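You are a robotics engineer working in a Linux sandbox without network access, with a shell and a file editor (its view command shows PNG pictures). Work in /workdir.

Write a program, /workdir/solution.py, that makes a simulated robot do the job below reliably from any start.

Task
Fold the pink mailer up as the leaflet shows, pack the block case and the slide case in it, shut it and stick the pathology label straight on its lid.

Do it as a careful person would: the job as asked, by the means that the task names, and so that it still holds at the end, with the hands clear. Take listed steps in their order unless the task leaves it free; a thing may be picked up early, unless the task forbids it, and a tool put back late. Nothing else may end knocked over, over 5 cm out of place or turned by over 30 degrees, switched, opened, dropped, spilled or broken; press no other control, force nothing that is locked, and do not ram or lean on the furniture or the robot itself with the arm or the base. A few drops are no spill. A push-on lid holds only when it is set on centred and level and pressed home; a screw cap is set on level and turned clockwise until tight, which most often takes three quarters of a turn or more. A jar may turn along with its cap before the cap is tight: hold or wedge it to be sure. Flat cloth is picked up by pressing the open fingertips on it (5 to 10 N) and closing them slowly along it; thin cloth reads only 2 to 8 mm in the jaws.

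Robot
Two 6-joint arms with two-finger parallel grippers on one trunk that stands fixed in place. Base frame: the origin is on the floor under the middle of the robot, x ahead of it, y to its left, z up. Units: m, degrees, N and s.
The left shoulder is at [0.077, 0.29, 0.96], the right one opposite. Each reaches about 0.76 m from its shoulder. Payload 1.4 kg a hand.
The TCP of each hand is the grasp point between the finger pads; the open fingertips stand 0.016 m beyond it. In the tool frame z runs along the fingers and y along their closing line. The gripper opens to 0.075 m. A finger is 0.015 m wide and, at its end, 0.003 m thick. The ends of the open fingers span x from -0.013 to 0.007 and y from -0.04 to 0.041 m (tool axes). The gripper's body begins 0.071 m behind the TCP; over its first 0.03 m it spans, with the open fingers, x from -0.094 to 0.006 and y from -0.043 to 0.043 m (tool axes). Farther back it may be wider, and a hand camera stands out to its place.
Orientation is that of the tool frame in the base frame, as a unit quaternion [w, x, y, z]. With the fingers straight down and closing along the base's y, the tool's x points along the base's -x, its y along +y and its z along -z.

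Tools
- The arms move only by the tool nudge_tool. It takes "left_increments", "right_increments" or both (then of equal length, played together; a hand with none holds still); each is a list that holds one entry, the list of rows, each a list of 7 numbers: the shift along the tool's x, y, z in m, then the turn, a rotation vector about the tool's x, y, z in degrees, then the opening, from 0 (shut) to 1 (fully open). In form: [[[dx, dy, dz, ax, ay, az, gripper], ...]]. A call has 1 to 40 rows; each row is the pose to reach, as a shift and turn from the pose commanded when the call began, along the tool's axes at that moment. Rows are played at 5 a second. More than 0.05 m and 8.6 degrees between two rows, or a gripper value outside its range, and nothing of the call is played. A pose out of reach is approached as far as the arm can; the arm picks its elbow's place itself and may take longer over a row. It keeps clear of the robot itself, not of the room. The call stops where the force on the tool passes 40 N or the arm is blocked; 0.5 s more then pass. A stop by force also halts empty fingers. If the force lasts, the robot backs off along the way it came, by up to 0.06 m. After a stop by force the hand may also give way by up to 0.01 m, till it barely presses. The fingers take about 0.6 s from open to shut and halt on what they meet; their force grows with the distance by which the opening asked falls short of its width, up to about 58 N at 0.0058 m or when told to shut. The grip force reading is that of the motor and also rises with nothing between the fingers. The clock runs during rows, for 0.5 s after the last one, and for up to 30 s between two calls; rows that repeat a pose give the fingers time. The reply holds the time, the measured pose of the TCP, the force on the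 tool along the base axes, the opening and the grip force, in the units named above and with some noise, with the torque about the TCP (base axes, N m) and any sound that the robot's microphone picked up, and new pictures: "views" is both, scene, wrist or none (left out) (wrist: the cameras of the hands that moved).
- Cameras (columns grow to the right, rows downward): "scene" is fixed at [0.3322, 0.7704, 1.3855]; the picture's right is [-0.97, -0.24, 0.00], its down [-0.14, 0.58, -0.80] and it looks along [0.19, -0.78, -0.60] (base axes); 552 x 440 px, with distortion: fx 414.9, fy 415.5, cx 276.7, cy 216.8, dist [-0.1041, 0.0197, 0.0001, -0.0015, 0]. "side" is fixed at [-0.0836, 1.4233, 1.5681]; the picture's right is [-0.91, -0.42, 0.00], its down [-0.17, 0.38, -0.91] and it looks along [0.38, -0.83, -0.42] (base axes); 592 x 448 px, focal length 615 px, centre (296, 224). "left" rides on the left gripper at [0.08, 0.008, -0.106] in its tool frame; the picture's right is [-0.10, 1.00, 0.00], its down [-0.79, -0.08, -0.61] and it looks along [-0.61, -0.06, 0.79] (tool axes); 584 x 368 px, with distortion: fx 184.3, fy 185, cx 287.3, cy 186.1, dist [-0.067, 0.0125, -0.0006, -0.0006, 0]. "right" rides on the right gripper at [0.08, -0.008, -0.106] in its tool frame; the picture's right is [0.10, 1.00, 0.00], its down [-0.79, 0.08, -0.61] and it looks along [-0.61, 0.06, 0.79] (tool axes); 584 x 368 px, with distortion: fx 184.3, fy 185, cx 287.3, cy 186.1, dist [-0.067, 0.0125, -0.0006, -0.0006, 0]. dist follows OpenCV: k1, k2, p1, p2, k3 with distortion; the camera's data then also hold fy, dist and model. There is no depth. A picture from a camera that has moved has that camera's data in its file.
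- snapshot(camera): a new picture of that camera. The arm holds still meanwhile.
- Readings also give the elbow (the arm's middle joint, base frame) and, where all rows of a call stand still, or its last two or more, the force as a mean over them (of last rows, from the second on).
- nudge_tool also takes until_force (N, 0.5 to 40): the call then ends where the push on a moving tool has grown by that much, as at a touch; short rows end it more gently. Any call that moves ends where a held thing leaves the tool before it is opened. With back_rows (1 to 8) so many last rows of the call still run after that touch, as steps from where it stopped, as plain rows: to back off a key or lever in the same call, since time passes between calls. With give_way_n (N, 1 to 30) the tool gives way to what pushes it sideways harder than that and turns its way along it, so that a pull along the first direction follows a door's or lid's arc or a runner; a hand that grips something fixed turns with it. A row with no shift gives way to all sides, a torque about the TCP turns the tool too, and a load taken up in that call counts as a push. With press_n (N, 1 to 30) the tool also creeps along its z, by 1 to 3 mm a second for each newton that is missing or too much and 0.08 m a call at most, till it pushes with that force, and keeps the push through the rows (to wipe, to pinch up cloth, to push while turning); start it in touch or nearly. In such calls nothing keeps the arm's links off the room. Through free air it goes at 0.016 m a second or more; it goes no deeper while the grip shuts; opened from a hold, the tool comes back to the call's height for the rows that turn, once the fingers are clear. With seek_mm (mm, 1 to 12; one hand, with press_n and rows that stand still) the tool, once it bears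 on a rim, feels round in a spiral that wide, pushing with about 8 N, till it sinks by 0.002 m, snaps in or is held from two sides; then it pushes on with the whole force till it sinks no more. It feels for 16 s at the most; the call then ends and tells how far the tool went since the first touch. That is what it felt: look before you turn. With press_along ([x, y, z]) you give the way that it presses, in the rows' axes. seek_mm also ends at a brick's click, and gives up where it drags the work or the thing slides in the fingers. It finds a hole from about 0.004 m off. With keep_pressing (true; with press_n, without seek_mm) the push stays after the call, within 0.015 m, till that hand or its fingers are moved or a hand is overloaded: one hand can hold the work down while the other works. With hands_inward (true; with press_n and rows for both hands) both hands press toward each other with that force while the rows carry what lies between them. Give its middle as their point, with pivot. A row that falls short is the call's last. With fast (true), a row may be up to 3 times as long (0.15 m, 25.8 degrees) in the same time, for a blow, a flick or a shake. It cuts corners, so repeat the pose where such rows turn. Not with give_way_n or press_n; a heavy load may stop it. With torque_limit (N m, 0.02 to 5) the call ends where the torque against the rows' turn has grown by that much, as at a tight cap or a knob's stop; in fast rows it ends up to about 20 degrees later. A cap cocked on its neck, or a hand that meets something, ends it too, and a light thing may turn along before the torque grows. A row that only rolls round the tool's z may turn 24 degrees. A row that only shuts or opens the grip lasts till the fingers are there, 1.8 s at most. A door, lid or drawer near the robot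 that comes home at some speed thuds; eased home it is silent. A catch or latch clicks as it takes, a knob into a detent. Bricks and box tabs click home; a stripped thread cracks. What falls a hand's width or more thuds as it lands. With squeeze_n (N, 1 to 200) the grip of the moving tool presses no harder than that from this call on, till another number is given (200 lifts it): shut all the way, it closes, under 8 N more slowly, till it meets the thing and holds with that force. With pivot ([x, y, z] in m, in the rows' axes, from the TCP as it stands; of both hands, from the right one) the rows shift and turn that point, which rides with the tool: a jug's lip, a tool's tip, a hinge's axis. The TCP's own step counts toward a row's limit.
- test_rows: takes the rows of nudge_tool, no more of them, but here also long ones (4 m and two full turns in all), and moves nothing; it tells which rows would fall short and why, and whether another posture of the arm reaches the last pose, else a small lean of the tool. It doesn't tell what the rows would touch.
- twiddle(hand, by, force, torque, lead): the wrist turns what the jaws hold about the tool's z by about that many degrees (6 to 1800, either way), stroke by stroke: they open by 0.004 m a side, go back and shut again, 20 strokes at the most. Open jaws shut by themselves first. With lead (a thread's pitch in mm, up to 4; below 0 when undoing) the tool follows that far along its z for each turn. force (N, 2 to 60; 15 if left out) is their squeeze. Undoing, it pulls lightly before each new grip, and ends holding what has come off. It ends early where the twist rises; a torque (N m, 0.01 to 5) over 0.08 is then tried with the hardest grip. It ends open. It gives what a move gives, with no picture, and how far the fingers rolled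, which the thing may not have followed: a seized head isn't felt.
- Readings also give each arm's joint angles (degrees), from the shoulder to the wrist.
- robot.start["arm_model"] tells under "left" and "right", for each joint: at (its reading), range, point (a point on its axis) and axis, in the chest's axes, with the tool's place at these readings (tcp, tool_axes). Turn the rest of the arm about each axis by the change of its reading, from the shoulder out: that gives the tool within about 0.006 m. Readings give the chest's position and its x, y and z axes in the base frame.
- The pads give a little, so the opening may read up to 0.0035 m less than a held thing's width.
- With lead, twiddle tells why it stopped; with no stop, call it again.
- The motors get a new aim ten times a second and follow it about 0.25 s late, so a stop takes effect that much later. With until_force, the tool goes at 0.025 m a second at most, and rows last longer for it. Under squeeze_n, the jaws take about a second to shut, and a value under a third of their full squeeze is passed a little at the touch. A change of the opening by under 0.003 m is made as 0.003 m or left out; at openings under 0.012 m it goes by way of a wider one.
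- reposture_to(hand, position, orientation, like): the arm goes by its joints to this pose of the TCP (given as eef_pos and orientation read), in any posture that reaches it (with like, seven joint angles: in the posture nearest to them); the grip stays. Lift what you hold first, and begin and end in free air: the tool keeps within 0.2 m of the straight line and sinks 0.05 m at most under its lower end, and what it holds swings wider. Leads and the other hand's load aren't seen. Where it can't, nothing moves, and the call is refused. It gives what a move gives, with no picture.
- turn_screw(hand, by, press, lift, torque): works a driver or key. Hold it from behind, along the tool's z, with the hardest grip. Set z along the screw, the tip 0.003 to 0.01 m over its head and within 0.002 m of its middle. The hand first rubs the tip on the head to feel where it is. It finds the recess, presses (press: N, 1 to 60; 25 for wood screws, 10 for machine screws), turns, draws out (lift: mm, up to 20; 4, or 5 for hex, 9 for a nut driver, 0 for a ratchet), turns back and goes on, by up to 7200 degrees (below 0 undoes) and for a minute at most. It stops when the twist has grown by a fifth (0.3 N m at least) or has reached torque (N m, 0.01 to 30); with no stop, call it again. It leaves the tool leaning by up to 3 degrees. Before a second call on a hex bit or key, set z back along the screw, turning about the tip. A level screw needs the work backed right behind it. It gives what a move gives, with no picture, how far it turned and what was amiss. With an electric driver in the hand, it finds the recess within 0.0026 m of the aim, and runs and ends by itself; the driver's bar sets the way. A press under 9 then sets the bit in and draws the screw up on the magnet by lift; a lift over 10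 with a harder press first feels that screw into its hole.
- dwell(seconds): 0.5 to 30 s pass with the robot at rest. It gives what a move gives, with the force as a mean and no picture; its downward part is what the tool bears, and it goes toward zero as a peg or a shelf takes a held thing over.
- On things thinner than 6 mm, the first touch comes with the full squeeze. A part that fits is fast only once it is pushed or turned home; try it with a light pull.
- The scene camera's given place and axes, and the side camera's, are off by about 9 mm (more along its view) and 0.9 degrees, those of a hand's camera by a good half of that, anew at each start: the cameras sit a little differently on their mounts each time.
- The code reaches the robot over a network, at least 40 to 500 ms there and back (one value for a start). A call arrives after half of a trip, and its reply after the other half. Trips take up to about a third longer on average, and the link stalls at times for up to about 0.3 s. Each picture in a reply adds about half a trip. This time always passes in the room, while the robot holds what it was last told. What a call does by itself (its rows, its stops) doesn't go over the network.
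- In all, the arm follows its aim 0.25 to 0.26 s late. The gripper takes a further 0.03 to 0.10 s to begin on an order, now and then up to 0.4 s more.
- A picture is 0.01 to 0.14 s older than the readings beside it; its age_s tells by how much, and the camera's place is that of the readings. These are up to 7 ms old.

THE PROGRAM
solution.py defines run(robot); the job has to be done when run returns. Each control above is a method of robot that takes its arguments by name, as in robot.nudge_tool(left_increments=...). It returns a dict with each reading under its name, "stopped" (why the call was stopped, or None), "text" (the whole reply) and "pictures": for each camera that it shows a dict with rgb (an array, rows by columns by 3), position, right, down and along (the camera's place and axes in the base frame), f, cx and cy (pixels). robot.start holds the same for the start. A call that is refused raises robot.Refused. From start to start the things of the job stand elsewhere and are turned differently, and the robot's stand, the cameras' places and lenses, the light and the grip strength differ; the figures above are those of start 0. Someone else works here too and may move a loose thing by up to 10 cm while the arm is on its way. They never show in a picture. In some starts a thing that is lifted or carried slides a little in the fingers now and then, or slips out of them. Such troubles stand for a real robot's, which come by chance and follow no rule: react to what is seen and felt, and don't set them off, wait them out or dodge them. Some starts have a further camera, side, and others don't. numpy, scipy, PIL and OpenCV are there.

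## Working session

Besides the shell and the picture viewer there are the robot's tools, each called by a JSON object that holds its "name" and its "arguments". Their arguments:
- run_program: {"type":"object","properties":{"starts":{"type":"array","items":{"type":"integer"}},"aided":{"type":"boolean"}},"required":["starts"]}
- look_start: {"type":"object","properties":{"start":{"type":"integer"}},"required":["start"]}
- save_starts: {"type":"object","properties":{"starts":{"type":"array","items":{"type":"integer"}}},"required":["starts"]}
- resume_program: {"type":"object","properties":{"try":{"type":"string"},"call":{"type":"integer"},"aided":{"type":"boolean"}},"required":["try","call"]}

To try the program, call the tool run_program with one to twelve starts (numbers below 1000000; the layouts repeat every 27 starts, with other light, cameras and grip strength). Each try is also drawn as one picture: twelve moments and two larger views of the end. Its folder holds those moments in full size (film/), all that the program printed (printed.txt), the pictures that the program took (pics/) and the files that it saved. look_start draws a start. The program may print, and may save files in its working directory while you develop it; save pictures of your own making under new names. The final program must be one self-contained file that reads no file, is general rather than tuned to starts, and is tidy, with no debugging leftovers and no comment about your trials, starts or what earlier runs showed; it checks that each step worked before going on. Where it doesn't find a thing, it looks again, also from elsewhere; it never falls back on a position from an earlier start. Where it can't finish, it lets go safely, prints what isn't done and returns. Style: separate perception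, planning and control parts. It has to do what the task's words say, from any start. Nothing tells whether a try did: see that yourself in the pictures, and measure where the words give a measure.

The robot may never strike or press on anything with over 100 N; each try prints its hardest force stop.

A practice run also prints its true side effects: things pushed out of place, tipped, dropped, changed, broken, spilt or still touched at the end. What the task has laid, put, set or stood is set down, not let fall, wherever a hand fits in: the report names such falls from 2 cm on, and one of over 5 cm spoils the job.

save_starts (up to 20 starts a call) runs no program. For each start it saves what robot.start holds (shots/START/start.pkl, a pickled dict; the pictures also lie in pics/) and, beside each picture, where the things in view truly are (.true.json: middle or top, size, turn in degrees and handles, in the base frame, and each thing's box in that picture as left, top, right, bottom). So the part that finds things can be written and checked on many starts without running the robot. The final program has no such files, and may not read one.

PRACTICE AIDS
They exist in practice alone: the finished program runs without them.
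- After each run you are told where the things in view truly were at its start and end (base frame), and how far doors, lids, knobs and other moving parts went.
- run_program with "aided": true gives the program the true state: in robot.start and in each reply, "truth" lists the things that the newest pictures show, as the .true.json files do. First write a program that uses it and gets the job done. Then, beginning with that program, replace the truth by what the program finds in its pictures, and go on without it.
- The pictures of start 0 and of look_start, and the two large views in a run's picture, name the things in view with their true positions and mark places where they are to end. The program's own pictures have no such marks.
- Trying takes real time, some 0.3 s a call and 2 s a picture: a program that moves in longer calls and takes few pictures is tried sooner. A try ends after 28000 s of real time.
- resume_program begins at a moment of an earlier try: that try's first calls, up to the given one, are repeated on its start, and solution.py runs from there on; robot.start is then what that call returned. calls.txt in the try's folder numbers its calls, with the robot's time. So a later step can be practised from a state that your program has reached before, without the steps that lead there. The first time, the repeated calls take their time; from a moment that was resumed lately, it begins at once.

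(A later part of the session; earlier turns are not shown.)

```bash
cd /workdir && cat src/e_plan.py
```

```text
# ----------------------------------------------------------------------------------------------
# Planning
# ----------------------------------------------------------------------------------------------

UPRIGHT = np.array([[0, -1, 0], [-1, 0, 0], [0, 0, -1.0]])
PARK = {hand: pose(DOWN, (310, -340 * SIDES[hand], 930)) for hand in HANDS}
FLAT_HELD = ('floor', 'left outer', 'right outer')
SHANK = np.tile(FINGER_CLOUD[:, 2] < 2, 2)
LIFT_LEANS = ((0, 12), (0, 22), (12, 22), (20, 26))
LIFT_GAP = 42.0
CREASE_MOMENT = 1.45
NO_LOAD = np.zeros((0, 3))
SQUARE = -90
BLANK_PLACE, BOX_PLACE = (413, 45), (410, 20)
PRESS_SPOTS = [('lid', 0, 165), ('tuck', 0, 242), ('back', 0, 83), ('front', 0, -80), ('floor', 0, 0)] + [
    (f'{side} {name}', sign * x, y) for side, sign in SIDES.items()
    for name, x, y in (('inner', 184, 0), ('outer', 115, 0), ('front ear', 102, -80), ('back ear', 102, 80), ('wing', 95, 170))]

# A moment of some work: the hand's place, the mailer's shape and the panels that are touched.
Scene = namedtuple('Scene', 'way mailer touched')


def aim(back=0.0, right=0.0, spin=0.0):
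    """A tool rotation in the mailer's frame: fingers down and closing along x, then spun about
    the vertical, then pointed toward the lid and toward the right by so many degrees."""
    return turn(Y, -right) @ turn(X, back) @ turn(Z, spin) @ UPRIGHT


def facing(hand, back, inward, spin):
    """The same in the base frame, mirrored for the left hand."""
    return turn(Z, SQUARE) @ aim(back, -SIDES[hand] * inward, SIDES[hand] * spin)


def reaching(rotation, point, with_point=TIP):
    """The tool's pose that brings a point of the tool to a point in space."""
    return pose(rotation, point - rotation @ with_point)


def backed_off(tool, distance):
    return shifted(tool, -distance * tool[:3, 2])


def viewpoint(rotation, target, distance):
    """The tool's pose from which its camera has a point, so far off, well clear of the fingers."""
    return reaching(rotation, target, np.array([80 - distance * sin(14), 0, distance * cos(14) - 106]))


def finger_point(rotation, facing, gap, depth=0.0):
    """The point of the tool, so far up the fingers, that meets a flap first when moved a given way.

    With open jaws it lies on the trailing finger's pad, with shut jaws on the leading side."""
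    z = TIP[2] - depth
    back, thickness = np.interp(z, FINGER_Z, FINGER_BACK), np.interp(z, FINGER_Z, FINGER_THICKNESS)
    along, across = facing @ rotation[:, :2]
    y = -np.sign(across) * gap / 2 if gap else np.clip(20 * across, -thickness, thickness)
    return np.array([np.clip(TIP[0] + 40 * along, back, 7), y, z])


def block_cloud(size):
    """Points all over a block that stands on the origin."""
    steps = [np.linspace(-half, half, int(half / 4) + 2) for half in np.divide(size, 2)]
    return np.array(list(product(*steps))) + (0, 0, size[2] / 2)


def base_of(name, place):
    """The upright frame under the middle of a case, however it lies."""
    points = apply(place, block_cloud(SIZES[name]))
    return flat_pose(*points.mean(0)[:2], yaw_of(place), points[:, 2].min())


def crease_moment(name):
    """The moment in N mm that it takes to fold a crease."""
    _, _, (x, y, _), outline = PANELS[name]
    return CREASE_MOMENT * np.ptp(outline @ (y, -x))


def rest_angle(angle):
    """Where a crease comes to rest after a short fold to an angle."""
    return 0.55 * (angle - 11)


def footprint(mailer):
    """Points along the edges of the card that lies low, in the mailer's frame."""
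    points = np.vstack([apply(frame, np.pad(sheet.points[::4], ((0, 0), (0, 1))))
                        for frame, sheet, _ in mailer_faces(Mailer(pose(), mailer.angles))])
    return points[points[:, 2] < 60]


def placed(points, places):
    """Where points lie on the table for each (x, y, yaw)."""
    places = np.asarray(places, float)[..., None]
    spots = (points[:, 0] + 1j * points[:, 1]) * np.exp(1j * np.radians(places[..., 2, :]))
    return np.stack([spots.real + places[..., 0, :], spots.imag + places[..., 1, :]], -1)


def place_of(mailer):
    return np.r_[mailer.place[:2, 3], yaw_of(mailer.place)]


def working_room(table, mailer, places):
    """For each place, the room that is left for the mailer and for the fingers that lift its flaps."""
    landings = [(0, -130 if mailer.angles['front'] < 25 else -60, 0)]
    landings += [(228 * sign, -15, 0) for side, sign in SIDES.items() if mailer.angles[f'{side} outer'] < 45]
    clear = table.clearance(placed(np.vstack([footprint(mailer), landings]), places)).min(-1) - 5
    return np.minimum(clear, table.inside(placed(np.array(landings), places)).min(-1))


def working_place(table, mailer):
    """The place nearest to the arms' middle that has room to work, or else the roomiest."""
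    wished = BOX_PLACE if mailer.angles['left outer'] > 80 else BLANK_PLACE
    places = np.array(list(product(wished[0] + np.arange(0, 160, 5), wished[1] + np.arange(0, 240, 5), [SQUARE])))
    lack = np.maximum(8 - working_room(table, mailer, places), 0)
    return places[np.argmin(np.linalg.norm(places[:, :2] - wished, axis=1) + 20 * lack)]


def next_stop(table, mailer, target):
    """The first stop on a way that slides and turns the blank to a target, clear of other things."""
    start, points, balance = place_of(mailer), footprint(mailer), np.array([[0, 45.0]])
    clear = min(12, table.clearance(placed(points, start)).min())
    inside = min(60, table.inside(placed(balance, start)).min())
    short = wrap(target[2] - start[2])
    ways = [np.array([start, (*target[:2], start[2] + short)])]
    for swing, x, y, shares in product((short, short - np.copysign(360, short)), range(340, 560, 20), range(-20, 360, 20),
                                       ((0, 1), (0.5, 0.5))):
        ways.append(np.array([start, *((x, y, start[2] + share * swing) for share in shares), (*target[:2], start[2] + swing)]))

    def lengths(way):
        return np.linalg.norm(np.diff(way, axis=0) * (1, 1, 2.5), axis=1)

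    def cost(way):
        places = np.vstack([np.linspace(a, b, int(length / 20) + 2) for a, b, length in zip(way, way[1:], lengths(way))])
        lack = max(clear - table.clearance(placed(points, places)).min(), inside - table.inside(placed(balance, places)).min(), 0)
        return lengths(way).sum() + 50 * (lengths(way) > 12).sum() + 60 * lack

    way = min(ways, key=cost)
    return next((stop for stop, length in zip(way[1:], lengths(way)) if length > 12), way[-1])


class Swing:
    """The way of a finger that folds a flap about its crease from behind."""

    def __init__(self, mailer, name, spot, rotation, gap=0.0, anchor=None, sway=0.0):
        parent, hinge, outward, _ = PANELS[name]
        frame = mailer.frames()[parent]
        self.mailer, self.name, self.gap, self.sway = mailer, name, gap, sway
        self.rotation = mailer.place[:3, :3] @ rotation
        self.outward, self.up = frame[:3, :3] @ outward, frame[:3, 2]
        self.length = (np.r_[spot, 0] - hinge) @ outward
        self.foot = apply(frame, (*spot, 0)) - self.length * self.outward
        self.moment = crease_moment(name)
        line = outward if anchor is None else np.r_[np.subtract(spot, anchor), 0]
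        self.skew = frame[:3, :3] @ (line / (line @ outward) - outward)

    def tool(self, out, up, depth=0.0, facing=None):
        point = finger_point(self.rotation, -self.outward if facing is None else facing, self.gap, depth)
        return reaching(self.rotation, self.foot + out * self.outward + up * self.up, point)

    def tip(self, tool):
        """How far out from the crease, and how high, the fingertip stands."""
        offset = apply(tool, finger_point(self.rotation, -self.outward, self.gap)) - self.foot
        return offset @ self.outward, offset @ self.up

    def bearing(self, tool):
        out, up = self.tip(tool)
        return np.degrees(np.arctan2(up, out))

    def way(self, angle, radius=None, depth=0.0, inward=0.0, load=1.0, step=7.0):
        """The finger, so far up from its tip, behind the flap: folding it and pushing toward the crease."""
        radius = radius or self.length
        along = cos(angle) * self.outward + sin(angle) * self.up
        across = cos(angle) * self.up - sin(angle) * self.outward
        tool = self.tool(radius * cos(angle) + HALF_CARD * sin(angle),
                         HALF_CARD + radius * sin(angle) + (min(load, 1) * self.sway - HALF_CARD) * cos(angle),
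                         depth, None if self.gap else across)
        return Way(tool, self.gap, load * self.moment / radius * across - inward * (along + self.skew), step)

    def rolling(self, angle, depth, **options):
        """Like way, but so that nothing slides: the flap's edge rests so far up the finger
        until the flap has passed the finger's slope, and from there on the tip pushes."""
        slope = np.degrees(np.arctan2(-self.rotation[:, 2] @ self.up, -self.rotation[:, 2] @ self.outward))
        if angle < slope:
            return self.way(angle, depth=depth, inward=2 * (1 - angle / slope), **options)
        hinge = np.cross(self.outward, self.up)
        slant = self.rotation[:, 2] @ hinge
        way = self.way(angle, self.length - depth * np.sqrt(1 - slant ** 2), **options)
        return way._replace(tool=shifted(way.tool, depth * slant * hinge))

    def scene(self, way, angle):
        return Scene(way, self.mailer.folded({self.name: angle}), (self.name,))

    def catching(self, push, angle, *touched):
        """The scenes in which the flat flap is caught by its edge and bent to an angle."""
        return [self.scene(self.way(a, inward=push), a)._replace(touched=(self.name, *touched)) for a in (angle, 0)]


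class Stance:
    """A hand's pose, with what is needed to judge the room around it."""

    def __init__(self, arm, tool, gap=0.0, force=NO_FORCE, load=NO_LOAD):
        hand = arm.hand
        self.hand, self.tool, self.gap, self.force = hand, tool, gap, force
        self.joint_room = joint_room(hand, tool)
        if self.joint_room < -6:
            return
        joints = solve(hand, tool)
        strain = yielding(hand, joints, force) if force.any() else 0
        excess = max(1, np.linalg.norm(strain) / MOST_STRAIN)
        self.force, self.command = force / excess, forward(hand, joints - arm.offsets + strain / excess)
        self.joint_room = min(self.joint_room + 3, joint_room(hand, self.command))
        self.cloud = apply(tool, np.vstack([hand_cloud(gap), load]))
        self.centres = arm_spheres(hand, tool)[:13]

    def room_beside(self, other):
        if min(self.joint_room, other.joint_room) < -6:
            return -50.0
        room = arms_apart({self.hand: self.command, other.hand: other.command})
        room = max(room - 36, (room - 5) / 5)
        if apart(self.tool, other.tool)[0] > 450:
            return room
        for first, second in ((self, other), (other, self)):
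            tree = cKDTree(first.cloud)
            room = min(room, (tree.query(second.centres)[0] - RADII[:13]).min())
        return min(room, tree.query(self.cloud, distance_upper_bound=60)[0].min() - 8, 50)


class Planner:
    """Judges poses and finds ways through free air."""

    def __init__(self, arms):
        self.arms = arms
        self.obstacles = {}
        self.caution = 0

    def avoid(self, name, place):
        """Keep the hands off a case, or off the label and the feeder under it."""
        half_size = np.divide(SIZES[name], 2)
        self.obstacles[name] = place @ pose(position=half_size[2] * Z), half_size
        if name == 'label':
            self.obstacles['feeder'] = place @ pose(position=(0, 40, -37)), np.array([50, 55, 37])

    def stance(self, hand):
        arm = self.arms[hand]
        return Stance(arm, arm.goal, arm.gap, arm.force)

    def rooms(self, stance, mailer, other, touching):
        if stance.joint_room < -6:
            return [stance.joint_room - 20]
        cloud, fingers = stance.cloud, 2 * len(FINGER_CLOUD)
        rooms = [3 * stance.joint_room, off_trunk(stance.hand, stance.command),
                 mailer.distance(stance.centres[-7:]) - 20, stance.room_beside(other or self.stance(OTHER[stance.hand]))]
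        if touching is None:
            rooms += [cloud[:, 2].min() - mailer.place[2, 3], mailer.distance(cloud)]
        else:
            rooms += [cloud[fingers:, 2].min() - mailer.place[2, 3], mailer.distance(cloud[fingers:]),
                      2 * mailer.distance(cloud[:fingers][SHANK], touching) + 3]
        return rooms + [(abs(apply(inverse(place), cloud)) - half_size).max(1).min()
                        for place, half_size in self.obstacles.values()]

    def room(self, stance, mailer, other=None, touching=None):
        """The least room around a hand, in mm. The fingers may touch the panels named."""
        return min(self.rooms(stance, mailer, other, touching))

    def trial(self, hand, scenes):
        """The room in each scene of some work, with the other hand where it is."""
        for way, mailer, touched in scenes:
            yield self.room(Stance(self.arms[hand], *way[:3]), mailer, None, touched)

    def choose(self, options, trial, enough=14):
        """The first option with room enough in all that trial yields for it, else the roomiest."""
        most, best = -np.inf, None
        for option in options:
            least = np.inf
            for room in trial(*option):
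                least = min(least, room)
                if least <= most:
                    break
            else:
                most, best = least, option
            if most >= enough + self.caution:
                break
        if most < 0:
            raise Failure('there is no room for the hands')
        return best

    def stroke(self, table, mailer, stop):
        """How far toward a stop both hands can drag the blank, and their poses row by row."""
        start, z = place_of(mailer), mailer.place[2, 3]
        spots = [np.array([x, y, CARD]) for name, x, y in PRESS_SPOTS if mailer.point(name, x, y)[2] < z + CARD]

        def moment(share, lean, *pair):
            place = flat_pose(*(start + share * (stop - start)), z)
            return place, {hand: reaching(facing(hand, 20, lean, 0), apply(place, spot))
                           for hand, spot in zip(HANDS, pair)}

        def worth(share, lean, *pair):
            tips = placed(np.array(pair), np.linspace(start, start + share * (stop - start), 5))
            if table.inside(tips).min() < 18 or (tips[:, 0, 1] - tips[:, 1, 1]).min() < 90:
                return 0
            stretch = np.linalg.norm(tips - [shoulder(hand)[:2] for hand in HANDS], axis=2).max()
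            return 400 + 200 * share + min(np.linalg.norm(pair[0] - pair[1]), 300) - 0.5 * stretch - lean

        def trial(share, *option):
            for part in (0, share, share / 2):
                place, tools = moment(part, *option)
                left, right = (Stance(self.arms[hand], shifted(tool, 5 * Z)) for hand, tool in tools.items())
                yield min(self.room(one, Mailer(place, mailer.angles), other, PANELS) for one, other in ((left, right), (right, left)))

        most = min(1, 65 / (abs(stop[2] - start[2]) + 1))
        options = [(share * most, lean, *pair) for share, lean, pair in product((1, 0.7, 0.4), (20, 38), permutations(spots, 2))]
        options = sorted((option for option in options if worth(*option)), key=lambda option: -worth(*option))
        share, *option = self.choose(options[:150], trial, enough=10)
        count = int(share * np.linalg.norm((stop - start) * (1, 1, 3)) / 9) + 3
        return moment(share, *option)[0], [moment(part, *option)[1] for part in np.linspace(0, share, count)]

    def joint_line(self, hand, start, end):
        first, last = solve(hand, start), solve(hand, end)
        count = int(max(apart(start, end)[0] / 35, abs(last - first).max() / 6.5)) + 1
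        return [forward(hand, first + (last - first) * (step + 1) / count) for step in range(count)]

    def route(self, hand, goal, gap, mailer, load=NO_LOAD):
        """Ways from where the hand is to a goal, around whatever stands between."""
        arm = self.arms[hand]
        if joint_room(hand, goal) < -6:
            raise Failure(f'a place is out of the {hand} arm\'s reach')
        wide = max(gap, arm.gap, arm.width)

        def raised(tool, rise):
            for back in (0, 30, 60, 100):
                above = shifted(tool, rise * Z + back * unit((shoulder(hand) - tool[:3, 3]) * (1, 1, 0)))
                if joint_room(hand, above) > 0:
                    return [above]
            return []

        detours = [[]] + [raised(arm.goal, first) + middle + raised(goal, second)
                          for middle in ([], [PARK[hand]])
                          for first, second in ((40, 40), (0, 90), (90, 0), (90, 90), (160, 160))]
        detours += [[backed_off(arm.goal, 60), *detour] for detour in detours[:5]
                    if joint_room(hand, backed_off(arm.goal, 60)) > 0]
        other = self.stance(OTHER[hand])

        def room_at(tool):
            return self.room(Stance(self.arms[hand], tool, wide, load=load), mailer, other)

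        enough = min(14, room_at(arm.goal) - 1, room_at(goal) - 1)
        best = (-np.inf, None)
        for detour in detours:
            stops = [arm.goal, *detour, goal]
            tools = [tool for a, b in zip(stops, stops[1:]) for tool in self.joint_line(hand, a, b)]
            room = min(map(room_at, tools))
            if room > best[0]:
                best = (room, tools)
            if room >= enough:
                break
        if best[0] < min(enough, 2):
            raise Failure(f'no free way for the {hand} hand')
        return [Way(tool, gap, NO_FORCE, rows=1) for tool in best[1]]
```

```bash
cd /workdir && cat src/c_ctl.py src/h.py; cat dev/ed.py dev/all.sh mk
```

```text
# ----------------------------------------------------------------------------------------------
# Control
# ----------------------------------------------------------------------------------------------

# A place on a path: the tool's true pose, the gap of the jaws, the force that the tips are to
# exert, and the mm per row or the number of rows in which to get there. None keeps what was.
Way = namedtuple('Way', 'tool gap force step rows', defaults=(None, None, None, 20.0, None))
NO_FORCE = np.zeros(3)


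def read_tool(reply, hand):
    w, x, y, z = reply[f'{hand}_orientation']
    return pose(Rotation.from_quat([x, y, z, w]).as_matrix(), np.multiply(reply[f'{hand}_eef_pos'], 1000))


class Arm:
    """One arm's readings, its last orders and what is known of its errors."""

    def __init__(self, hand, reply):
        self.hand = hand
        self.offsets = np.zeros(6)
        self.read(reply)
        self.restart(read_tool(reply, hand))
        self.gap, self.adrift = self.width, False

    def read(self, reply):
        self.joints = solve(self.hand, read_tool(reply, self.hand))
        self.width = reply[f'{self.hand}_grip_width'] * 1000
        self.grip = reply[f'{self.hand}_grip_force']
        self.felt = np.array(reply[f'{self.hand}_ft_force'])

    def restart(self, command):
        self.command, self.goal, self.force, self.lead = command, self.tool, NO_FORCE, np.zeros(6)

    def correct(self, offsets):
        """Take on a better estimate of how the joints stand off their readings."""
        self.offsets = offsets
        self.goal = self.tool

    @property
    def tool(self):
        return forward(self.hand, self.joints + self.offsets)

    def expand(self, ways):
        """One (tool, gap, force) for each row."""
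        rows, (tool, gap, force) = [], (self.goal, self.gap, self.force)
        for way in ways:
            end = [old if new is None else new for old, new in zip((tool, gap, force), way)]
            distance, angle = apart(tool, end[0])
            count = way.rows or max(1, int(np.ceil(max(distance / way.step, angle / 7))))
            for share in np.arange(1, count + 1) / count:
                rows.append((blend(tool, end[0], share), gap + (end[1] - gap) * share,
                             force + (end[2] - force) * share))
            tool, gap, force = end
        return rows

    def commands(self, rows):
        """The poses to order so that the soft, sticking joints follow the rows."""
        if self.force.any():
            joints, lead = solve(self.hand, self.goal) - self.offsets, self.lead
        else:
            joints = self.joints
            lead = np.clip(solve(self.hand, self.command) - joints, -JOINT_PLAY, JOINT_PLAY)
        commands = []
        for tool, gap, force in rows:
            if joint_room(self.hand, tool) < -6:
                raise Failure(f'a pose is out of the {self.hand} arm\'s reach')
            true = solve(self.hand, tool)
            lead = np.clip(lead + 10 * (true - self.offsets - joints), -JOINT_PLAY, JOINT_PLAY)
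            joints = true - self.offsets
            aim = joints + lead
            if force.any():
                aim = aim + yielding(self.hand, true, force)
            commands.append((forward(self.hand, np.clip(aim, *(JOINT_RANGE + (0.5, -0.5)).T)), gap))
        (self.goal, self.gap, self.force), self.lead = rows[-1], lead
        return commands


class Arms(dict):
    """Moves both arms along paths."""

    def __init__(self, robot):
        super().__init__({hand: Arm(hand, robot.start) for hand in HANDS})
        self.robot = robot
        self.clicks = 0

    def take(self, reply):
        for arm in self.values():
            arm.read(reply)
        return self.listen(reply)

    def listen(self, reply):
        self.clicks += 'click' in reply['text']
        return reply

    def snapshot(self, hand):
        return self.listen(self.robot.snapshot(camera=hand))['pictures'][hand]

    def move(self, hold=1, options=None, **paths):
        plans = {hand: self[hand].expand(ways) for hand, ways in paths.items()}
        count = max(map(len, plans.values())) + hold
        plans = {hand: self[hand].commands(rows + rows[-1:] * (count - len(rows)))
                 for hand, rows in plans.items()}
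        self.send([dict(zip(plans, row)) for row in zip(*plans.values())], options or {})

    def jaws(self, hand, gap, rows=2, **options):
        """Open or shut the jaws and leave the arm as it is."""
        self[hand].gap = gap
        self.send([{hand: (self[hand].command, gap)}] * rows, options)

    def send(self, rows, options):
        """Play rows to their end. A stop makes both arms go slack, so an idle one is then ordered anew."""
        idle = {hand: (arm.command, arm.gap) for hand, arm in self.items() if hand not in rows[0]}
        for _ in range(len(rows) // 30 + 8):
            rows = self.shortened(rows)
            played, stopped = self.play(rows[:40], options)
            rows = [{**idle, **row} if stopped else row for row in rows[played:]]
            if not rows:
                return
        self.give_up('it was stopped again and again')

    def shortened(self, rows):
        """The rows, split where a step would be too long."""
        parted, last = [], {hand: self[hand].command for hand in rows[0]}
        for row in rows:
            lengths = [apart(last[hand], row[hand][0]) for hand in row]
            parts = int(max(max(distance / 48, angle / 8.4) for distance, angle in lengths)) + 1
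            parted += [{hand: (blend(last[hand], tool, (part + 1) / parts), gap) for hand, (tool, gap) in row.items()}
                       for part in range(parts)]
            last = {hand: row[hand][0] for hand in row}
        return parted

    def nudge(self, rows, options):
        increments = {f'{hand}_increments': [[
            [*map(float, to_twist(inverse(self[hand].command) @ tool) / (1000, 1000, 1000, 1, 1, 1)),
             float(np.clip(gap / STROKE, 0, 1))] for tool, gap in (row[hand] for row in rows)]] for hand in rows[0]}
        reply = self.take(self.robot.nudge_tool(**increments, **options))
        for hand, arm in self.items():
            if reply['stopped']:
                arm.command, arm.adrift = read_tool(reply, hand), True
            elif hand in rows[0]:
                arm.command = rows[-1][hand][0]
        return reply

    def play(self, rows, options):
        """Make one call. Returns how many rows are done with, and whether it was stopped.

        Card that slips off a finger stops a call, and a row that falls short ends it."""
        before = {hand: (self[hand].command, None) for hand in rows[0]}
        reply = self.nudge(rows, options)
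        if reply['stopped']:
            slipped = re.search(r'row (\d+).*held thing left', reply['stopped'])
            return (int(slipped[1]) - 1, True) if slipped else self.give_up(reply['stopped'])
        misses = re.findall(r'(left|right) hand out of reach.*?row (\d+).*?short by ([\d.]+) m', reply['text'])
        if not misses:
            return len(rows), False
        last, lacks = int(misses[0][1]), {hand: 1000 * float(metres) for hand, _, metres in misses}
        for hand, (tool, _) in rows[last - 1].items():
            start = [before, *rows][last - 1][hand][0]
            self[hand].command = blend(tool, start, min(1, lacks.get(hand, 0) / (apart(tool, start)[0] + 1e-3)))
            self[hand].adrift = True
        return (last, False) if max(lacks.values()) <= 12 else self.give_up('out of reach')

    def give_up(self, reason):
        for arm in self.values():
            arm.restart(arm.command)
        raise Failure(f'a move was cut short: {reason}')

    def realign(self, hand):
        """After a row fell short, the pose that the robot holds is known only roughly. It lies midway
        between where the sticking joints come to rest from one side and from the other."""
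        arm, rests = self[hand], []
        joints = solve(hand, arm.command)
        for side in (1, -1):
            self.send([{hand: (forward(hand, joints + side * off), arm.gap)} for off in (3, 3, 2.2, 1.5, 1, 0.5, 0, 0)], {})
            rests.append(arm.joints)
        arm.command, arm.adrift = forward(hand, np.mean(rests, 0)), False

    def settle(self, *hands, within=2.5):
        """Repeat the goal until the readings agree with it."""
        for _ in range(2):
            off = [hand for hand in hands if
                   np.linalg.norm(apply(self[hand].tool, TIP) - apply(self[hand].goal, TIP)) > within]
            if not off:
                break
            self.move(**{hand: [Way()] for hand in off})

    def wait(self, seconds):
        self.take(self.robot.dwell(seconds=seconds))




# ---------------- development harness ----------------
import pickle, os, sys, copy, signal, time, traceback
def _alarm(*a): raise SystemExit('WATCHDOG')
signal.signal(signal.SIGALRM,_alarm)
np.set_printoptions(precision=1, suppress=True, linewidth=170)
TRUTH_NAME={n:'pink mailer '+{'front':'front wall','back':'back wall','tuck':'tuck flap'}.get(n,n.replace('outer','outer wall').replace('inner','inner wall').replace(' top',' wall top').replace(' wing',' lid wing')) for n in CREASES}
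SHORT={n:{'front':'F','back':'B','lid':'Lid','tuck':'Tk'}.get(n,''.join(w[0] for w in n.split()).upper()) for n in CREASES}
LOG=open('log.txt','w',buffering=1); SPY=JOB=None; STOP_AT=None; TWEAK={}
def log(*a): print(*a,file=LOG)
def vec(v,f='%.1f'): return '['+' '.join(f%x for x in v)+']'
def angs(a,fresh=None): return ' '.join('%s=%.0f%s'%(SHORT[n],v,'' if fresh is None or n in fresh else '?') for n,v in a.items() if abs(v)>2.5)
Arm.told=0
class Spy:
    def __init__(s,robot):
        global SPY; SPY=s
        s.r=robot; s.start=robot.start; signal.alarm(300); s.Refused=robot.Refused; s.n=0; s.truth={}; s.angles=dict.fromkeys(CREASES,0.); s.fresh=set(); s.time=0; s.note(robot.start)
        if RESUME: s.start=dict(s.start,pictures={h:robot.snapshot(camera=h)['pictures'][h] for h in HANDS})
    def note(s,r):
        s.time=r.get('time',s.time)
        if 'left_ft_force' in r: s.last=r
        for t in r.get('truth') or ():
            s.truth[t['name']]=t
            for n in CREASES:
                if t['name']==TRUTH_NAME[n]: s.angles[n]=t['now']; s.fresh.add(n)
    def __getattr__(s,name):
        f=getattr(s.r,name)
        def call(**k):
            if name!='snapshot': s.fresh=set()
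            signal.alarm(1500); r=f(**k); s.n+=1; s.note(r); signal.alarm(300)
            if s.n>4000: raise SystemExit('TOO MANY CALLS')
            for l in r['text'].split('\n'):
                if l and (name!='snapshot' or 'heard' in l) and not l.startswith(('left_','right_','chest','time','left joints','right joints','truth')): log('   >>',s.n,l[:160])
            return r
        return call
    def place(s,name='pink mailer'):
        t=s.truth.get('pathology label' if name=='label' else name)
        return t and flat_pose(t['centre'][0]*1e3,t['centre'][1]*1e3,t['yaw'],740 if name=='pink mailer' else t['centre'][2]*1e3-t['size'][2]*500)
    def news(s):
        t=s.truth.get('pink mailer'); old=s.__dict__.setdefault('told',{}); o=[]
        if not t: return ''
        p=np.r_[np.multiply(t['centre'][:2],1e3),t['yaw']*2,t['tilt']*2]
        if abs(p-old.get('p',1e9)).max()>2.5: old['p']=p; o.append('M(%.0f %.0f|%g t%g)'%(*p[:2],t['yaw'],t['tilt']))
        for n in CREASES:
            if n in s.fresh and abs(s.angles[n]-old.get(n,0))>2.5: old[n]=s.angles[n]; o.append('%s=%.0f'%(SHORT[n],s.angles[n]))
        return ' '.join(o)
    def text(s):
        t=s.truth.get('pink mailer')
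        return t and 'M(%.0f %.0f %.0f|%g t%g) '%(*np.multiply(t['centre'],1e3)-(0,0,740),t['yaw'],t['tilt'])+angs(s.angles,s.fresh)
def wrapm(cls,name):
    def deco(g):
        if cls is None: f=globals()[name]; globals()[name]=lambda *a,**k:g(f,*a,**k)
        else: f=getattr(cls,name); setattr(cls,name,lambda *a,**k:g(f,*a,**k))
    return deco
def caller():
    return '<'.join([f.name for f in traceback.extract_stack()[::-1] if f.name[0] not in '<_' and f.name not in('caller','move','attempt','work','run','call')][:3])
@wrapm(Arms,'move')
def _move(f,A,*a,**k):
    f(A,*a,**k); Bi=inverse(JOB.mailer.place); o=[]
    for h in HANDS:
        if h in k or A[h].force.any() and np.linalg.norm(A[h].tool[:3,3]-A[h].told)>1.5:
            A[h].told=A[h].tool[:3,3]; p=apply(Bi@A[h].tool,TIP); o.append('%s%s e%s F%s w%.1f'%(h[0].upper(),vec(p,'%.0f'),vec(p-apply(Bi@A[h].goal,TIP)),vec(Bi[:3,:3]@A[h].felt,'%.0f'),A[h].width)+(' g%.0f'%A[h].grip if A[h].grip>3 else ''))
    who=caller()
    if any(w in who for w in TWEAK.get('peek',())) and not any(w in who for w in ('visit','park','settle')):
        for c in TWEAK.get('cams',['scene']): A.listen(SPY.snapshot(camera=c))
        o.append('|| '+SPY.news())
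        if ('tuck' in who and 'start' not in who or 'shut_lid' in who) and 'let_go' not in who and 'hold' not in who:
            h=[h for h in HANDS if h in k][0]; fr=JOB.mailer.folded({n:SPY.angles[n] for n in ('lid','tuck','back')}).frames(); tips=sorted((apply(A[h].tool,(7,s*A[h].width/2,19)) for s in (1,-1)),key=lambda p:apply(Bi,p)[1])
            o.append('a%.0f t%.0f front%s rear%s'%(SPY.angles['lid'],SPY.angles['tuck'],vec(apply(inverse(fr['tuck']),tips[0])[1:]-(214,0),'%.0f'),vec(apply(inverse(fr['lid']),tips[1])[1:]-(214,0),'%.0f')))
    log('  ',SPY.n,who.rsplit('<',1)[0] if who.count('<')>1 else who,*o)
@wrapm(Planner,'rooms')
def _rooms(f,P,*a):
    r=f(P,*a)
    if min(r)<min(getattr(P,'why',[1e9])): P.why=np.round(r)
    return r
@wrapm(Planner,'choose')
def _choose(f,P,options,trial,*a,**k):
    seen=[]
    def t(*o):
        P.why=[1e9]; seen.append([o,None,False])
        for r in trial(*o): seen[-1][1]=P.why; yield r
        seen[-1][2]=True
    try: return f(P,options,t,*a,**k)
    finally:
        pr=lambda o:[x if np.size(x)<4 else '.' for x in o if not hasattr(x,'tool')]
        if os.environ.get('WHY'):
            for o,w,_ in seen[:40]: log('        ',pr(o),w)
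        done=[x for x in seen if x[2]]
        if done: log('   choose %.0f'%min(done[-1][1]),caller(),len(seen),pr(done[-1][0]),done[-1][1])
def rel(a,b): d=inverse(b)@a; return vec(d[:3,3])+'%.1f'%yaw_of(d)
def pack_pic(p): return dict(hand=p.hand,joints=p.joints,slack=JOINT_SLACK,rgb=np.uint8(np.clip(p.rgb+.5,0,255)),blocked=np.packbits(p.blocked>.5),offsets=p.camera.arm.offsets,error=p.camera.error,given=p.camera.given,focal=p.camera.focal)
def dump(kind,pictures,**k):
    if 'FAKE' in globals(): return
    os.makedirs('looks',exist_ok=True); i=len(os.listdir('looks'))
    pickle.dump(dict(kind=kind,n=SPY.n,pics=[pack_pic(p) for p in pictures],truth=SPY.truth,true_angles=SPY.angles,fresh=SPY.fresh,**k),open('looks/%03d.pkl'%i,'wb')); return i
@wrapm(None,'fit')
def _fit(f,*a,**k):
    global LAST_FIT; LAST_FIT=f(*a,**k); return LAST_FIT
LAST_FIT=Fit(0,0,0)
@wrapm(None,'track_mailer')
def _track(f,pictures,mailer,unsure):
    t=time.process_time(); m=f(pictures,mailer,unsure); i=dump('mailer',pictures,place=mailer.place,angles=mailer.angles,unsure=unsure,seen=m and (m.place,m.angles))
    log(' SEE#%s %.2f %.0fs'%(i,LAST_FIT.support,time.process_time()-t),'NONE' if m is None else vec(place_of(m))+' moved'+rel(m.place,mailer.place)+' '+angs(m.angles))
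    if SPY.truth and m:
        d={n:m.angles[n]-SPY.angles[n] for n in SPY.fresh}; log('   true',SPY.text(),'| err',rel(m.place,SPY.place()),'!!' if max(map(abs,d.values()),default=0)>7 else '',angs(d))
    return m
@wrapm(None,'find_thing')
def _thing(f,pictures,name,z):
    p=f(pictures,name,z); i=dump('thing',pictures,name=name,z=z,seen=p); t=SPY.place(name)
    log(' THING#%s'%i,name,'%.2f'%LAST_FIT.support,'NONE' if p is None else vec(p[:3,3])+'%.1f'%yaw_of(p)+(' err'+rel(p,t) if t is not None else '')); return p
@wrapm(None,'fit_thing')
def _fthing(f,pictures,name,place,*a):
    p=f(pictures,name,place,*a)
    if 'find_thing' not in caller(): log(' HELD#%s'%dump('held',pictures,name=name,place=place,seen=p.place),name,'%.2f'%p.support,rel(p.place,place))
    return p
@wrapm(None,'lies_in')
def _lies(f,picture,name,mailer):
    r=f(picture,name,mailer); log(' LIES#%s'%dump('lies',[picture],name=name,place=mailer.place),name,r); return r
@wrapm(Eyes,'calibrate')
def _cal(f,E,pictures,blank):
    m=f(E,pictures,blank); i=dump('cal',pictures,place=blank.place,seen=m and (m.place,m.angles))
    log(' CAL#%s'%i,'%d/%d'%(len(E.series[-1][1]) if m else 0,len(pictures)),'NONE' if m is None else vec(place_of(m))+('err'+rel(m.place,SPY.place()) if SPY.truth else '')+' strain'+vec([abs(p.jitter/JOINT_SLACK).max() for p in pictures]),*[vec(E.arms[h].offsets)+vec(E[h].error) for h in HANDS]); return m
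@wrapm(Failure,'__init__')
def _fail(f,e,*a): f(e,*a); log(' FAILURE',*a,caller())
def state(job):
    return dict(n=SPY.n,arms={h:job.arms[h].__dict__ for h in HANDS},mailer=(job.mailer.place,job.mailer.angles),table=job.table.__dict__,things=job.things,done=job.done,obstacles=job.planner.obstacles,
        cams={h:(job.eyes[h].error,job.eyes[h].gains,job.eyes[h].given) for h in HANDS},series=len(job.eyes.series),angles=SPY.angles,truth=SPY.truth)
@wrapm(Job,'attempt')
def _attempt(f,job,action,creases):
    name=next(job.steps())[0]
    if STOP_AT and any(w in name for w in STOP_AT) or job.tries[name]>TWEAK.get('tries',99): pickle.dump(state(job),open('ck_%d.pkl'%SPY.n,'wb')); log('== stop at call',SPY.n); raise SystemExit
    log('==',name,'| call',SPY.n,'%.0fs'%SPY.time); pickle.dump(state(job),open('ck_%d.pkl'%SPY.n,'wb'))
    f(job,action,creases)
@wrapm(Job,'__init__')
def _init(f,job,robot):
    global JOB; f(job,robot); JOB=job
def restore(job,path):
    d=pickle.load(open('/workdir/runs/'+path+'.pkl','rb')); SPY.n=TWEAK.get('n',d['n']); SPY.angles=d['angles']; SPY.truth=d['truth']
    job.mailer=Mailer(*d['mailer']); job.table=Table.__new__(Table); job.table.__dict__=d['table']; job.things=d['things']; job.done=d['done']; job.planner.obstacles=d['obstacles']; job.eyes.series=[None]*d['series']; job.survey=lambda:None
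    for h in HANDS:
        job.arms[h].__dict__.update(d['arms'][h]); job.arms[h].__dict__.update(TWEAK.get(h,{})); job.eyes[h].error,job.eyes[h].gains,job.eyes[h].given=d['cams'][h]
        if 'FAKE' in globals(): FAKE.cmd[h]=job.arms[h].command; FAKE.nudge_tool(**{h+'_increments':[[[0]*6+[job.arms[h].gap/75]]]})
RESUME=None; _run=run
def run(robot):
    if RESUME: wrapm(Job,'__init__')(lambda f,job,r:(f(job,r),restore(job,RESUME))[0])
    try: _run(Spy(robot))
    except SystemExit as e: log('EXIT',e)
    except Exception: log(traceback.format_exc()); print(traceback.format_exc()[-600:])
    log('== end call',SPY.n,'%.0fs'%SPY.time,SPY.text())
G='/workdir/src/g_job.py'; F='/workdir/src/f_skills.py'; P='/workdir/src/e_plan.py'; C='/workdir/src/c_ctl.py'; D='/workdir/src/d_see.py'; A='/workdir/src/a_geom.py'; H='/workdir/src/h.py'
def sub(path,old,new,cnt=1):
    s=open(path).read(); assert old in s,(path,old[:70]); open(path,'w').write(s.replace(old,new,cnt))
def between(path,a,b,new):
    s=open(path).read(); i=s.index(a); j=s.index(b,i); open(path,'w').write(s[:i]+new+s[j:])
#!/bin/bash
# fake-run layouts; prints one line each
cp /workdir/solution.py /tmp/sol_all.py
printf "%s\n" "$@" | OMP_NUM_THREADS=1 OPENBLAS_NUM_THREADS=1 SOL=/tmp/sol_all.py xargs -P2 -I{} sh -c 'timeout 400 python3 /workdir/dev/fake.py {} > /tmp/fake_{}.out 2>&1'
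for s in "$@"; do f=/tmp/fake/$s/log.txt
 echo "$s: slides $(grep -c '== sliding' $f) at $(grep -A40 '== raising the front' $f | grep -m1 SEE | grep -o '\[[^]]*\]' | head -1) then $(grep SEE $f | tail -1| grep -o '\[[^]]*\]' | head -1) $(tail -1 $f | cut -c8-22) $(head -c 90 /tmp/fake_$s.out) $(grep FAILURE $f | sort | uniq -c | sort -rn | head -3 | cut -c6-90 | tr '\n' ';') $(grep -c '!! arms' $f)!"
done
#!/bin/bash
# ./mk main.py : builds solution.py from the modules, the harness and a main
cd /workdir; cat src/[a-g]_*.py src/h.py $1 > solution.py; python3 -m py_compile solution.py
```

```bash
cd /workdir && sed -n 95,203p src/a_geom.py; cat dev/lid.sh dev/s.sh; cat dev/m1.py
```

```text
def outline_distance(outline, points):
    """Distance in the plane from points to a polygon, negative inside it."""
    edges = np.roll(outline, -1, 0) - outline
    offsets = points[:, None] - outline
    along = np.clip((offsets * edges).sum(2) / (edges ** 2).sum(1), 0, 1)
    distance = np.linalg.norm(offsets - along[..., None] * edges, axis=2).min(1)
    spans = (offsets[..., 1] >= 0) != (offsets[..., 1] >= edges[:, 1])
    left = (edges[:, 0] * offsets[..., 1] > edges[:, 1] * offsets[..., 0]) == (edges[:, 1] > 0)
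    return np.where((spans & left).sum(1) % 2, -distance, distance)


# ----------------------------------------------------------------------------------------------
# The mailer
# ----------------------------------------------------------------------------------------------

TABLE = 740.0
CARD = 3.0
HALF_CARD = CARD / 2
RIM = 66.0
SIDES = {'right': 1, 'left': -1}
Panel = namedtuple('Panel', 'parent hinge outward outline')


def build_panels():
    """Every panel as it lies in the flat blank, parents first."""
    panels = {}

    def add(name, parent, hinge, outward, outline, flip=(1, 1)):
        panels[name] = Panel(parent, np.r_[np.multiply(hinge, flip), HALF_CARD],
                             np.r_[np.multiply(outward, flip), 0], np.multiply(outline, flip) * 1.0)

    def both_halves(half):
        return half + [(-x, y) for x, y in reversed(half)]

    add('floor', None, (0, 0), (0, 1), both_halves([(83.3, -51.5), (83.3, 51.5)]))
    add('front', 'floor', (0, -51.5), (0, -1),
        both_halves([(80, -51.5), (80, -114.5), (10.5, -114.5), (8.5, -108.5), (3.5, -105)]))
    add('back', 'floor', (0, 51.5), (0, 1), both_halves([(80, 51.5), (80, 114.5)]))
    add('lid', 'back', (0, 114.5), (0, 1), both_halves([(72.3, 114.5), (72.3, 214)]))
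    add('tuck', 'lid', (0, 214), (0, 1),
        both_halves([(68.3, 214), (68.3, 250), (66, 259), (58, 267.5), (48, 270.3)]))
    for side, sign in SIDES.items():
        for wall, flip in (('front', -1), ('back', 1)):
            add(f'{side} {wall} ear', wall, (80, 83), (1, 0),
                [(80, 54.5), (124, 54.5), (128.3, 58), (128.3, 95.5), (104, 111), (80, 111.5)],
                (sign, flip))
        add(f'{side} outer', 'floor', (83.3, 0), (1, 0),
            [(83.3, -52), (146.3, -52), (146.3, 52), (83.3, 52)], (sign, 1))
        add(f'{side} top', f'{side} outer', (146.3, 0), (1, 0),
            [(146.3, -48.8), (153.1, -48.8), (153.1, 48.8), (146.3, 48.8)], (sign, 1))
        add(f'{side} inner', f'{side} top', (153.1, 0), (1, 0),
            [(153.1, -48.8), (215, -45.5), (215, 45.5), (153.1, 48.8)], (sign, 1))
        add(f'{side} wing', 'lid', (72.3, 170), (1, 0),
            [(72.3, 117), (80, 118.5), (92, 123.5), (103, 131), (116, 145), (126.5, 160),
             (126.5, 187.5), (72.3, 206.4)], (sign, 1))
    return panels


PANELS = build_panels()
CREASES = [name for name in PANELS if name != 'floor']

# The other things: their sizes, how high over the table they wait, and their places in the mailer's frame.
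CASES = ('block case', 'slide case')
SIZES = {'block case': (72, 46, 20), 'slide case': (84, 32, 18), 'label': (60, 85, 0)}
HEIGHTS = {'block case': 8, 'slide case': 8, 'label': 83}
PLACES = {'block case': (23, 6), 'slide case': (-30, 4), 'label': (20, 2)}


class Mailer:
    """Where the mailer stands and how far each crease is folded."""

    def __init__(self, place, angles=None):
        self.place = place
        self.angles = dict(angles or dict.fromkeys(CREASES, 0.0))

    def folded(self, angles):
        return Mailer(self.place, {**self.angles, **angles})

    def frames(self):
        """For each panel, the pose that takes it from the flat blank to the base frame."""
        frames = {'floor': self.place}
        for name in CREASES:
            parent, hinge, (x, y, _), _ = PANELS[name]
            rotation = turn((y, -x, 0), self.angles[name])
            frames[name] = frames[parent] @ pose(rotation, hinge - rotation @ hinge)
        return frames

    def point(self, name, x, y, z=HALF_CARD):
        """A point given in the flat blank, where it now is."""
        return apply(self.frames()[name], (x, y, z))

    def distance(self, points, skip=()):
        """The least distance from some points to the card."""
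        least = np.inf
        for name, frame in self.frames().items():
            if name in skip:
                continue
            outline = PANELS[name].outline
            local = apply(inverse(frame), points) - (0, 0, HALF_CARD)
            beside = np.maximum(outline.min(0) - local[:, :2], local[:, :2] - outline.max(0))
            local = local[np.maximum(beside.max(1), abs(local[:, 2])) < min(least, 40)]
            if len(local):
                beside = np.maximum(outline_distance(outline, local[:, :2]), 0)
                least = min(least, np.hypot(beside, local[:, 2]).min())
        return min(least - HALF_CARD, 40)


#!/bin/bash
awk -v N=${2:-1} '/^== shutting/{n++} n==N' /workdir/runs/$1*/log.txt | grep -v "park\|choose" | sed 's/follow<//; s/<shut_lid//; s/Lid=[0-9-]* //; s/Tk=[0-9]* a/a/; s/[RL][FB]E=[0-9?]* //g; s/[RL][OTI]=[0-9?-]* //g; s/clamp_tuck//; s/  */ /g' | cut -c1-170
#!/bin/bash
# step sequence of runs: s.sh 070
for r in /workdir/runs/$1*; do echo "--- $(basename $r)"; grep "^==\|FAIL" $r/log.txt | sed 's/ | call / /; s/ [0-9]*s$//; s/== //; s/ the / /g; s/FAILURE/!!/; s/ing / /; s/slid blank into place/slide/; s/left /l-/; s/right /r-/' | cut -c1-${W:-80} | tr '\n' ';'; echo; done
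TWEAK={'peek':['catch','bend','push_over','straighten','set_front_ear','raise_back','roll_over','lock_side','shift_box','pack','start_tuck','shut_lid','tuck_in','follow','lay_label','take_label'],'cams':['scene']}
```

```bash
cd /workdir && for s in 5 12 7; do echo "#### $s"; dev/lid.sh 076_start$s 1 | head -22; done
```

```text
#### 5
== shutting the lid | call 447 894s
 449 let_go<withdraw R[81 -46 82] e[-0.2 3.1 0.6] F[-2 1 -1] w20.6 || Lid=-1
 454 travel<approach L[3 47 224] e[0.3 -0.7 -0.7] F[-1 -4 -1] w66.1 || a-1 t49 front[68 -10] rear[56 -20]
 SEE#49 0.62 0s [417.5 38.8 -91.8] moved[3.9 0.5 0.0]0.8 F=91 B=88 Tk=50 RW=98 LW=98
 true M(411 46 1|-91 t0) F=90? B=89 Tk=49 RW=98 LW=100 | err [7.1 6.7 -1.8]-0.8 RI=-4
 458 tuck_in L[2 51 205] e[-0.6 -1.9 2.2] F[-0 -1 0] w66.1 || a-1 t49 front[52 1] rear[37 -26]
 460 tuck_in L[1 36 194] e[-1.6 -3.0 -4.5] F[1 2 1] w66.1 || a-1 t49 front[56 19] rear[24 -11]
 462 tuck_in L[-1 23 181] e[-4.2 -2.6 -9.3] F[0 3 0] w66.1 || a-1 t49 front[57 37] rear[11 2]
 464 tuck_in L[0 19 173] e[-2.8 1.0 -6.7] F[1 4 0] w66.1 || a-0 t49 front[53 45] rear[3 4]
 466 tuck_in L[3 23 168] e[0.7 7.2 -0.7] F[1 2 0] w66.1 || a-0 t49 front[46 46] rear[-1 -1]
 468 tuck_in L[4 28 164] e[1.6 12.9 5.9] F[-2 1 5] w59.8 || a-2 t49 front[37 46] rear[-4 -1]
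 470 tuck_in L[5 34 162] e[1.8 20.0 13.8] F[-3 1 10] w48.6 || a-3 t49 front[27 41] rear[-5 -0]
 472 tuck_in L[4 36 161] e[1.2 18.0 20.4] F[-4 -3 10] w48.6 || a-3 t49 front[25 41] rear[-6 -1]
 474 tuck_in L[3 13 161] e[-0.0 -1.7 20.8] F[-3 0 17] w41.6 || a14 t33 front[21 30] rear[-7 -3]
 476 tuck_in L[-7 -43 119] e[-9.9 -51.1 -15.3] F[0 -2 4] w41.6 || M(425 53|-93 t0) Tk=-26 a61 t-26 front[21 21] rear[-12 -3]
 477 travel<visit L[-9 -40 117] e[-12.3 -47.9 -18.2] F[1 -1 4] w41.6 R[88 -103 197] e[2.7 -3.0 2.1] F[-1 1 0] w20.6
 SEE#50 0.65 1s [431.9 48.2 -93.2] moved[-6.1 14.5 0.0]-0.6 F=93 B=92 Tk=-22 RW=97 LW=102
 true M(426 54 1|-93 t0) F=90 B=90? Tk=-26 RW=98 LW=100 | err [5.5 6.2 -1.8]-0.2 F=3 Tk=4 Lid=-3
 FAILURE the tuck flap has slipped from the finger tuck_in
 479 let_go<withdraw L[-18 -4 171] e[-1.4 2.2 -0.1] F[-0 -0 -1] w41.6
 483 travel<visit L[-75 -135 195] e[-1.3 -0.5 2.5] F[1 1 1] w41.6
 SEE#51 0.74 2s [447.7 41.9 -90.9] moved[5.3 16.0 0.0]2.3 F=94 B=90 Tk=-3 RW=97 LW=98
#### 12
== shutting the lid | call 465 756s
 467 let_go<withdraw R[81 -48 80] e[0.2 2.2 -0.9] F[-1 -0 -0] w20.5 || 
 472 travel<approach L[3 48 227] e[-0.3 -0.9 -0.2] F[-2 -5 -2] w65.9 || a-1 t44 front[70 -6] rear[58 -22]
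 SEE#51 0.62 0s [415.0 16.6 -90.3] moved[4.9 1.4 0.0]0.5 F=90 B=88 Tk=45 RW=100 LW=96
 true M(428 24 1|-90 t0) F=90? B=89 Tk=44 RW=100 LW=97 | err [7.4 -13.0 -0.8]-0.3 LT=6
 476 tuck_in L[0 54 206] e[-2.6 -0.8 0.8] F[1 0 1] w65.9 || a-1 t44 front[50 3] rear[37 -29]
 478 tuck_in L[1 37 193] e[-2.0 -3.3 -6.3] F[0 3 1] w65.9 || a-1 t44 front[52 24] rear[23 -12]
 480 tuck_in L[-0 22 181] e[-3.0 -4.0 -9.1] F[0 4 1] w65.9 || a-1 t44 front[53 43] rear[11 3]
 482 tuck_in L[1 21 173] e[-1.5 2.1 -6.1] F[-0 1 1] w65.9 || a-0 t44 front[48 47] rear[4 2]
 484 tuck_in L[4 24 169] e[1.1 7.2 0.8] F[1 3 2] w65.9 || a-0 t44 front[42 49] rear[0 -1]
 486 tuck_in L[4 29 164] e[1.7 13.4 6.4] F[-2 1 7] w59.8 || a-2 t44 front[32 49] rear[-4 -2]
 488 tuck_in L[6 34 163] e[3.0 19.7 14.4] F[-2 2 10] w49.3 || a-2 t44 front[24 43] rear[-5 -1]
 490 tuck_in L[5 36 161] e[2.5 17.1 20.6] F[-4 -2 9] w49.3 || a-3 t44 front[22 44] rear[-6 -2]
 492 tuck_in L[4 16 161] e[1.7 0.4 20.8] F[-2 1 16] w42.5 || a9 t40 front[26 35] rear[-7 1]
 494 tuck_in L[4 -2 157] e[1.0 -11.7 22.0] F[-3 -4 20] w42.1 || a23 t23 front[22 30] rear[-7 -2]
 495 travel<visit L[-11 -36 113] e[-13.3 -45.3 -21.8] F[1 -1 2] w42.1 R[83 -103 197] e[2.0 -0.2 2.1] F[-1 1 0] w20.5
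 SEE#52 0.58 1s [436.0 29.1 -89.9] moved[-8.0 22.2 0.0]0.9 F=93 B=88 Tk=117 RW=98 LW=97
 true M(448 34 1|-90 t0) F=90 B=90? Tk=-26 RW=100 LW=97 | err [4.9 -12.0 -0.8]0.1 !! F=3 Tk=144 LT=6
 498 tuck_in L[-13 -8 111] e[-15.5 -12.5 -18.2] F[-1 -3 2] w42.1 || M(499 45|-89 t0) Tk=-22 a64 t-22 front[-7 -5] rear[-48 -17]
 500 tuck_in L[-6 4 113] e[-9.0 5.1 -9.3] F[0 2 1] w42.1 || M(511 43|-87 t0) Tk=-16 a63 t-16 front[-17 -11] rear[-57 -25]
 502 tuck_in L[-5 8 113] e[-7.4 15.4 -1.3] F[-0 2 2] w42.1 || Tk=-8 a60 t-8 front[-24 -6] rear[-58 -28]
 504 tuck_in L[-4 8 112] e[-7.1 21.9 5.5] F[1 2 1] w42.1 || Tk=-4 a59 t-4 front[-28 0] rear[-57 -29]
#### 7
== shutting the lid | call 609 1087s
 611 let_go<withdraw R[77 -52 83] e[-3.3 2.1 1.7] F[-0 1 0] w20.3 || LFE=-66
 616 travel<approach L[4 51 226] e[1.4 -2.6 0.9] F[-2 -3 -2] w65.8 || a-1 t50 front[66 -15] rear[58 -24]
 SEE#62 0.57 0s [417.4 51.4 -91.9] moved[3.0 1.8 0.0]0.4 F=89 B=89 Tk=50 RW=97 LW=101
 true M(425 40 1|-94 t0) F=89? B=89 Tk=50 RFE=-66? RW=97 LFE=-66? LW=101 | err [-10.8 -8.4 -0.1]2.1 RT=4
 620 tuck_in L[2 60 207] e[-0.3 0.7 3.9] F[-0 -0 1] w65.8 || a-1 t50 front[46 -7] rear[39 -34]
 622 tuck_in L[1 44 195] e[-2.1 -1.5 -4.3] F[0 3 1] w65.8 || a5 t55 front[43 -3] rear[23 -32]
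 624 tuck_in L[1 32 186] e[-2.2 -0.5 -6.3] F[1 2 1] w65.8 || a9 t62 front[43 -2] rear[13 -28]
 626 tuck_in L[1 24 177] e[-2.2 -0.4 -5.5] F[1 2 2] w65.8 || a11 t70 front[42 -2] rear[3 -24]
 628 tuck_in L[1 23 169] e[-2.3 0.8 -1.4] F[1 3 3] w65.8 || a11 t80 front[42 -1] rear[-3 -22]
 630 tuck_in L[1 23 162] e[-1.9 2.0 1.6] F[-1 2 2] w59.8 || a10 t91 front[42 -0] rear[-9 -15]
 632 tuck_in L[1 21 151] e[-1.9 2.0 0.5] F[-1 -0 4] w48.9 || a8 t106 front[43 1] rear[-19 -6]
 634 tuck_in L[1 24 143] e[-1.3 1.2 -0.3] F[-1 -4 3] w48.9 || M(428 39|-95 t0) a7 t115 front[47 3] rear[-27 -5]
 636 tuck_in L[4 18 139] e[1.5 -1.5 -2.9] F[-0 2 4] w42.1 || M(431 39|-95 t0) a14 t115 front[39 4] rear[-30 -5]
 638 tuck_in L[4 16 138] e[1.3 2.5 0.6] F[-1 1 5] w42.4 || B=91 a16 t115 front[40 4] rear[-31 -4]
 639 travel<visit R[86 -100 200] e[1.4 -2.5 4.3] F[-1 2 -0] w20.3
 SEE#63 0.54 1s [419.1 53.8 -92.6] moved[0.5 3.4 0.0]-0.3 F=93 B=89 Tk=117 RW=97 LW=100
 true M(431 38 1|-95 t0) F=89 B=91 Tk=115 RFE=-66? RW=97 LFE=-66? LW=101 | err [-14.7 -13.2 -0.1]2.4 Lid=4 B=-3 F=4 RT=4
 642 tuck_in L[2 9 134] e[-0.6 5.6 5.0] F[0 2 7] w42.6 g4 || a18 t115 front[42 3] rear[-32 -1]
 644 tuck_in L[1 7 130] e[-2.1 8.6 8.1] F[1 0 5] w40.8 || M(434 39|-95 t0) a24 t115 front[38 5] rear[-35 -3]
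 >> 645 stopped in row 1 (left hand): the held thing left the tool; the commanded pose is now the measured one
 647 tuck_in L[0 -1 120] e[-2.7 7.3 6.0] F[-2 -2 10] w41.9 g6 || a33 t115 front[38 6] rear[-39 -3]
```

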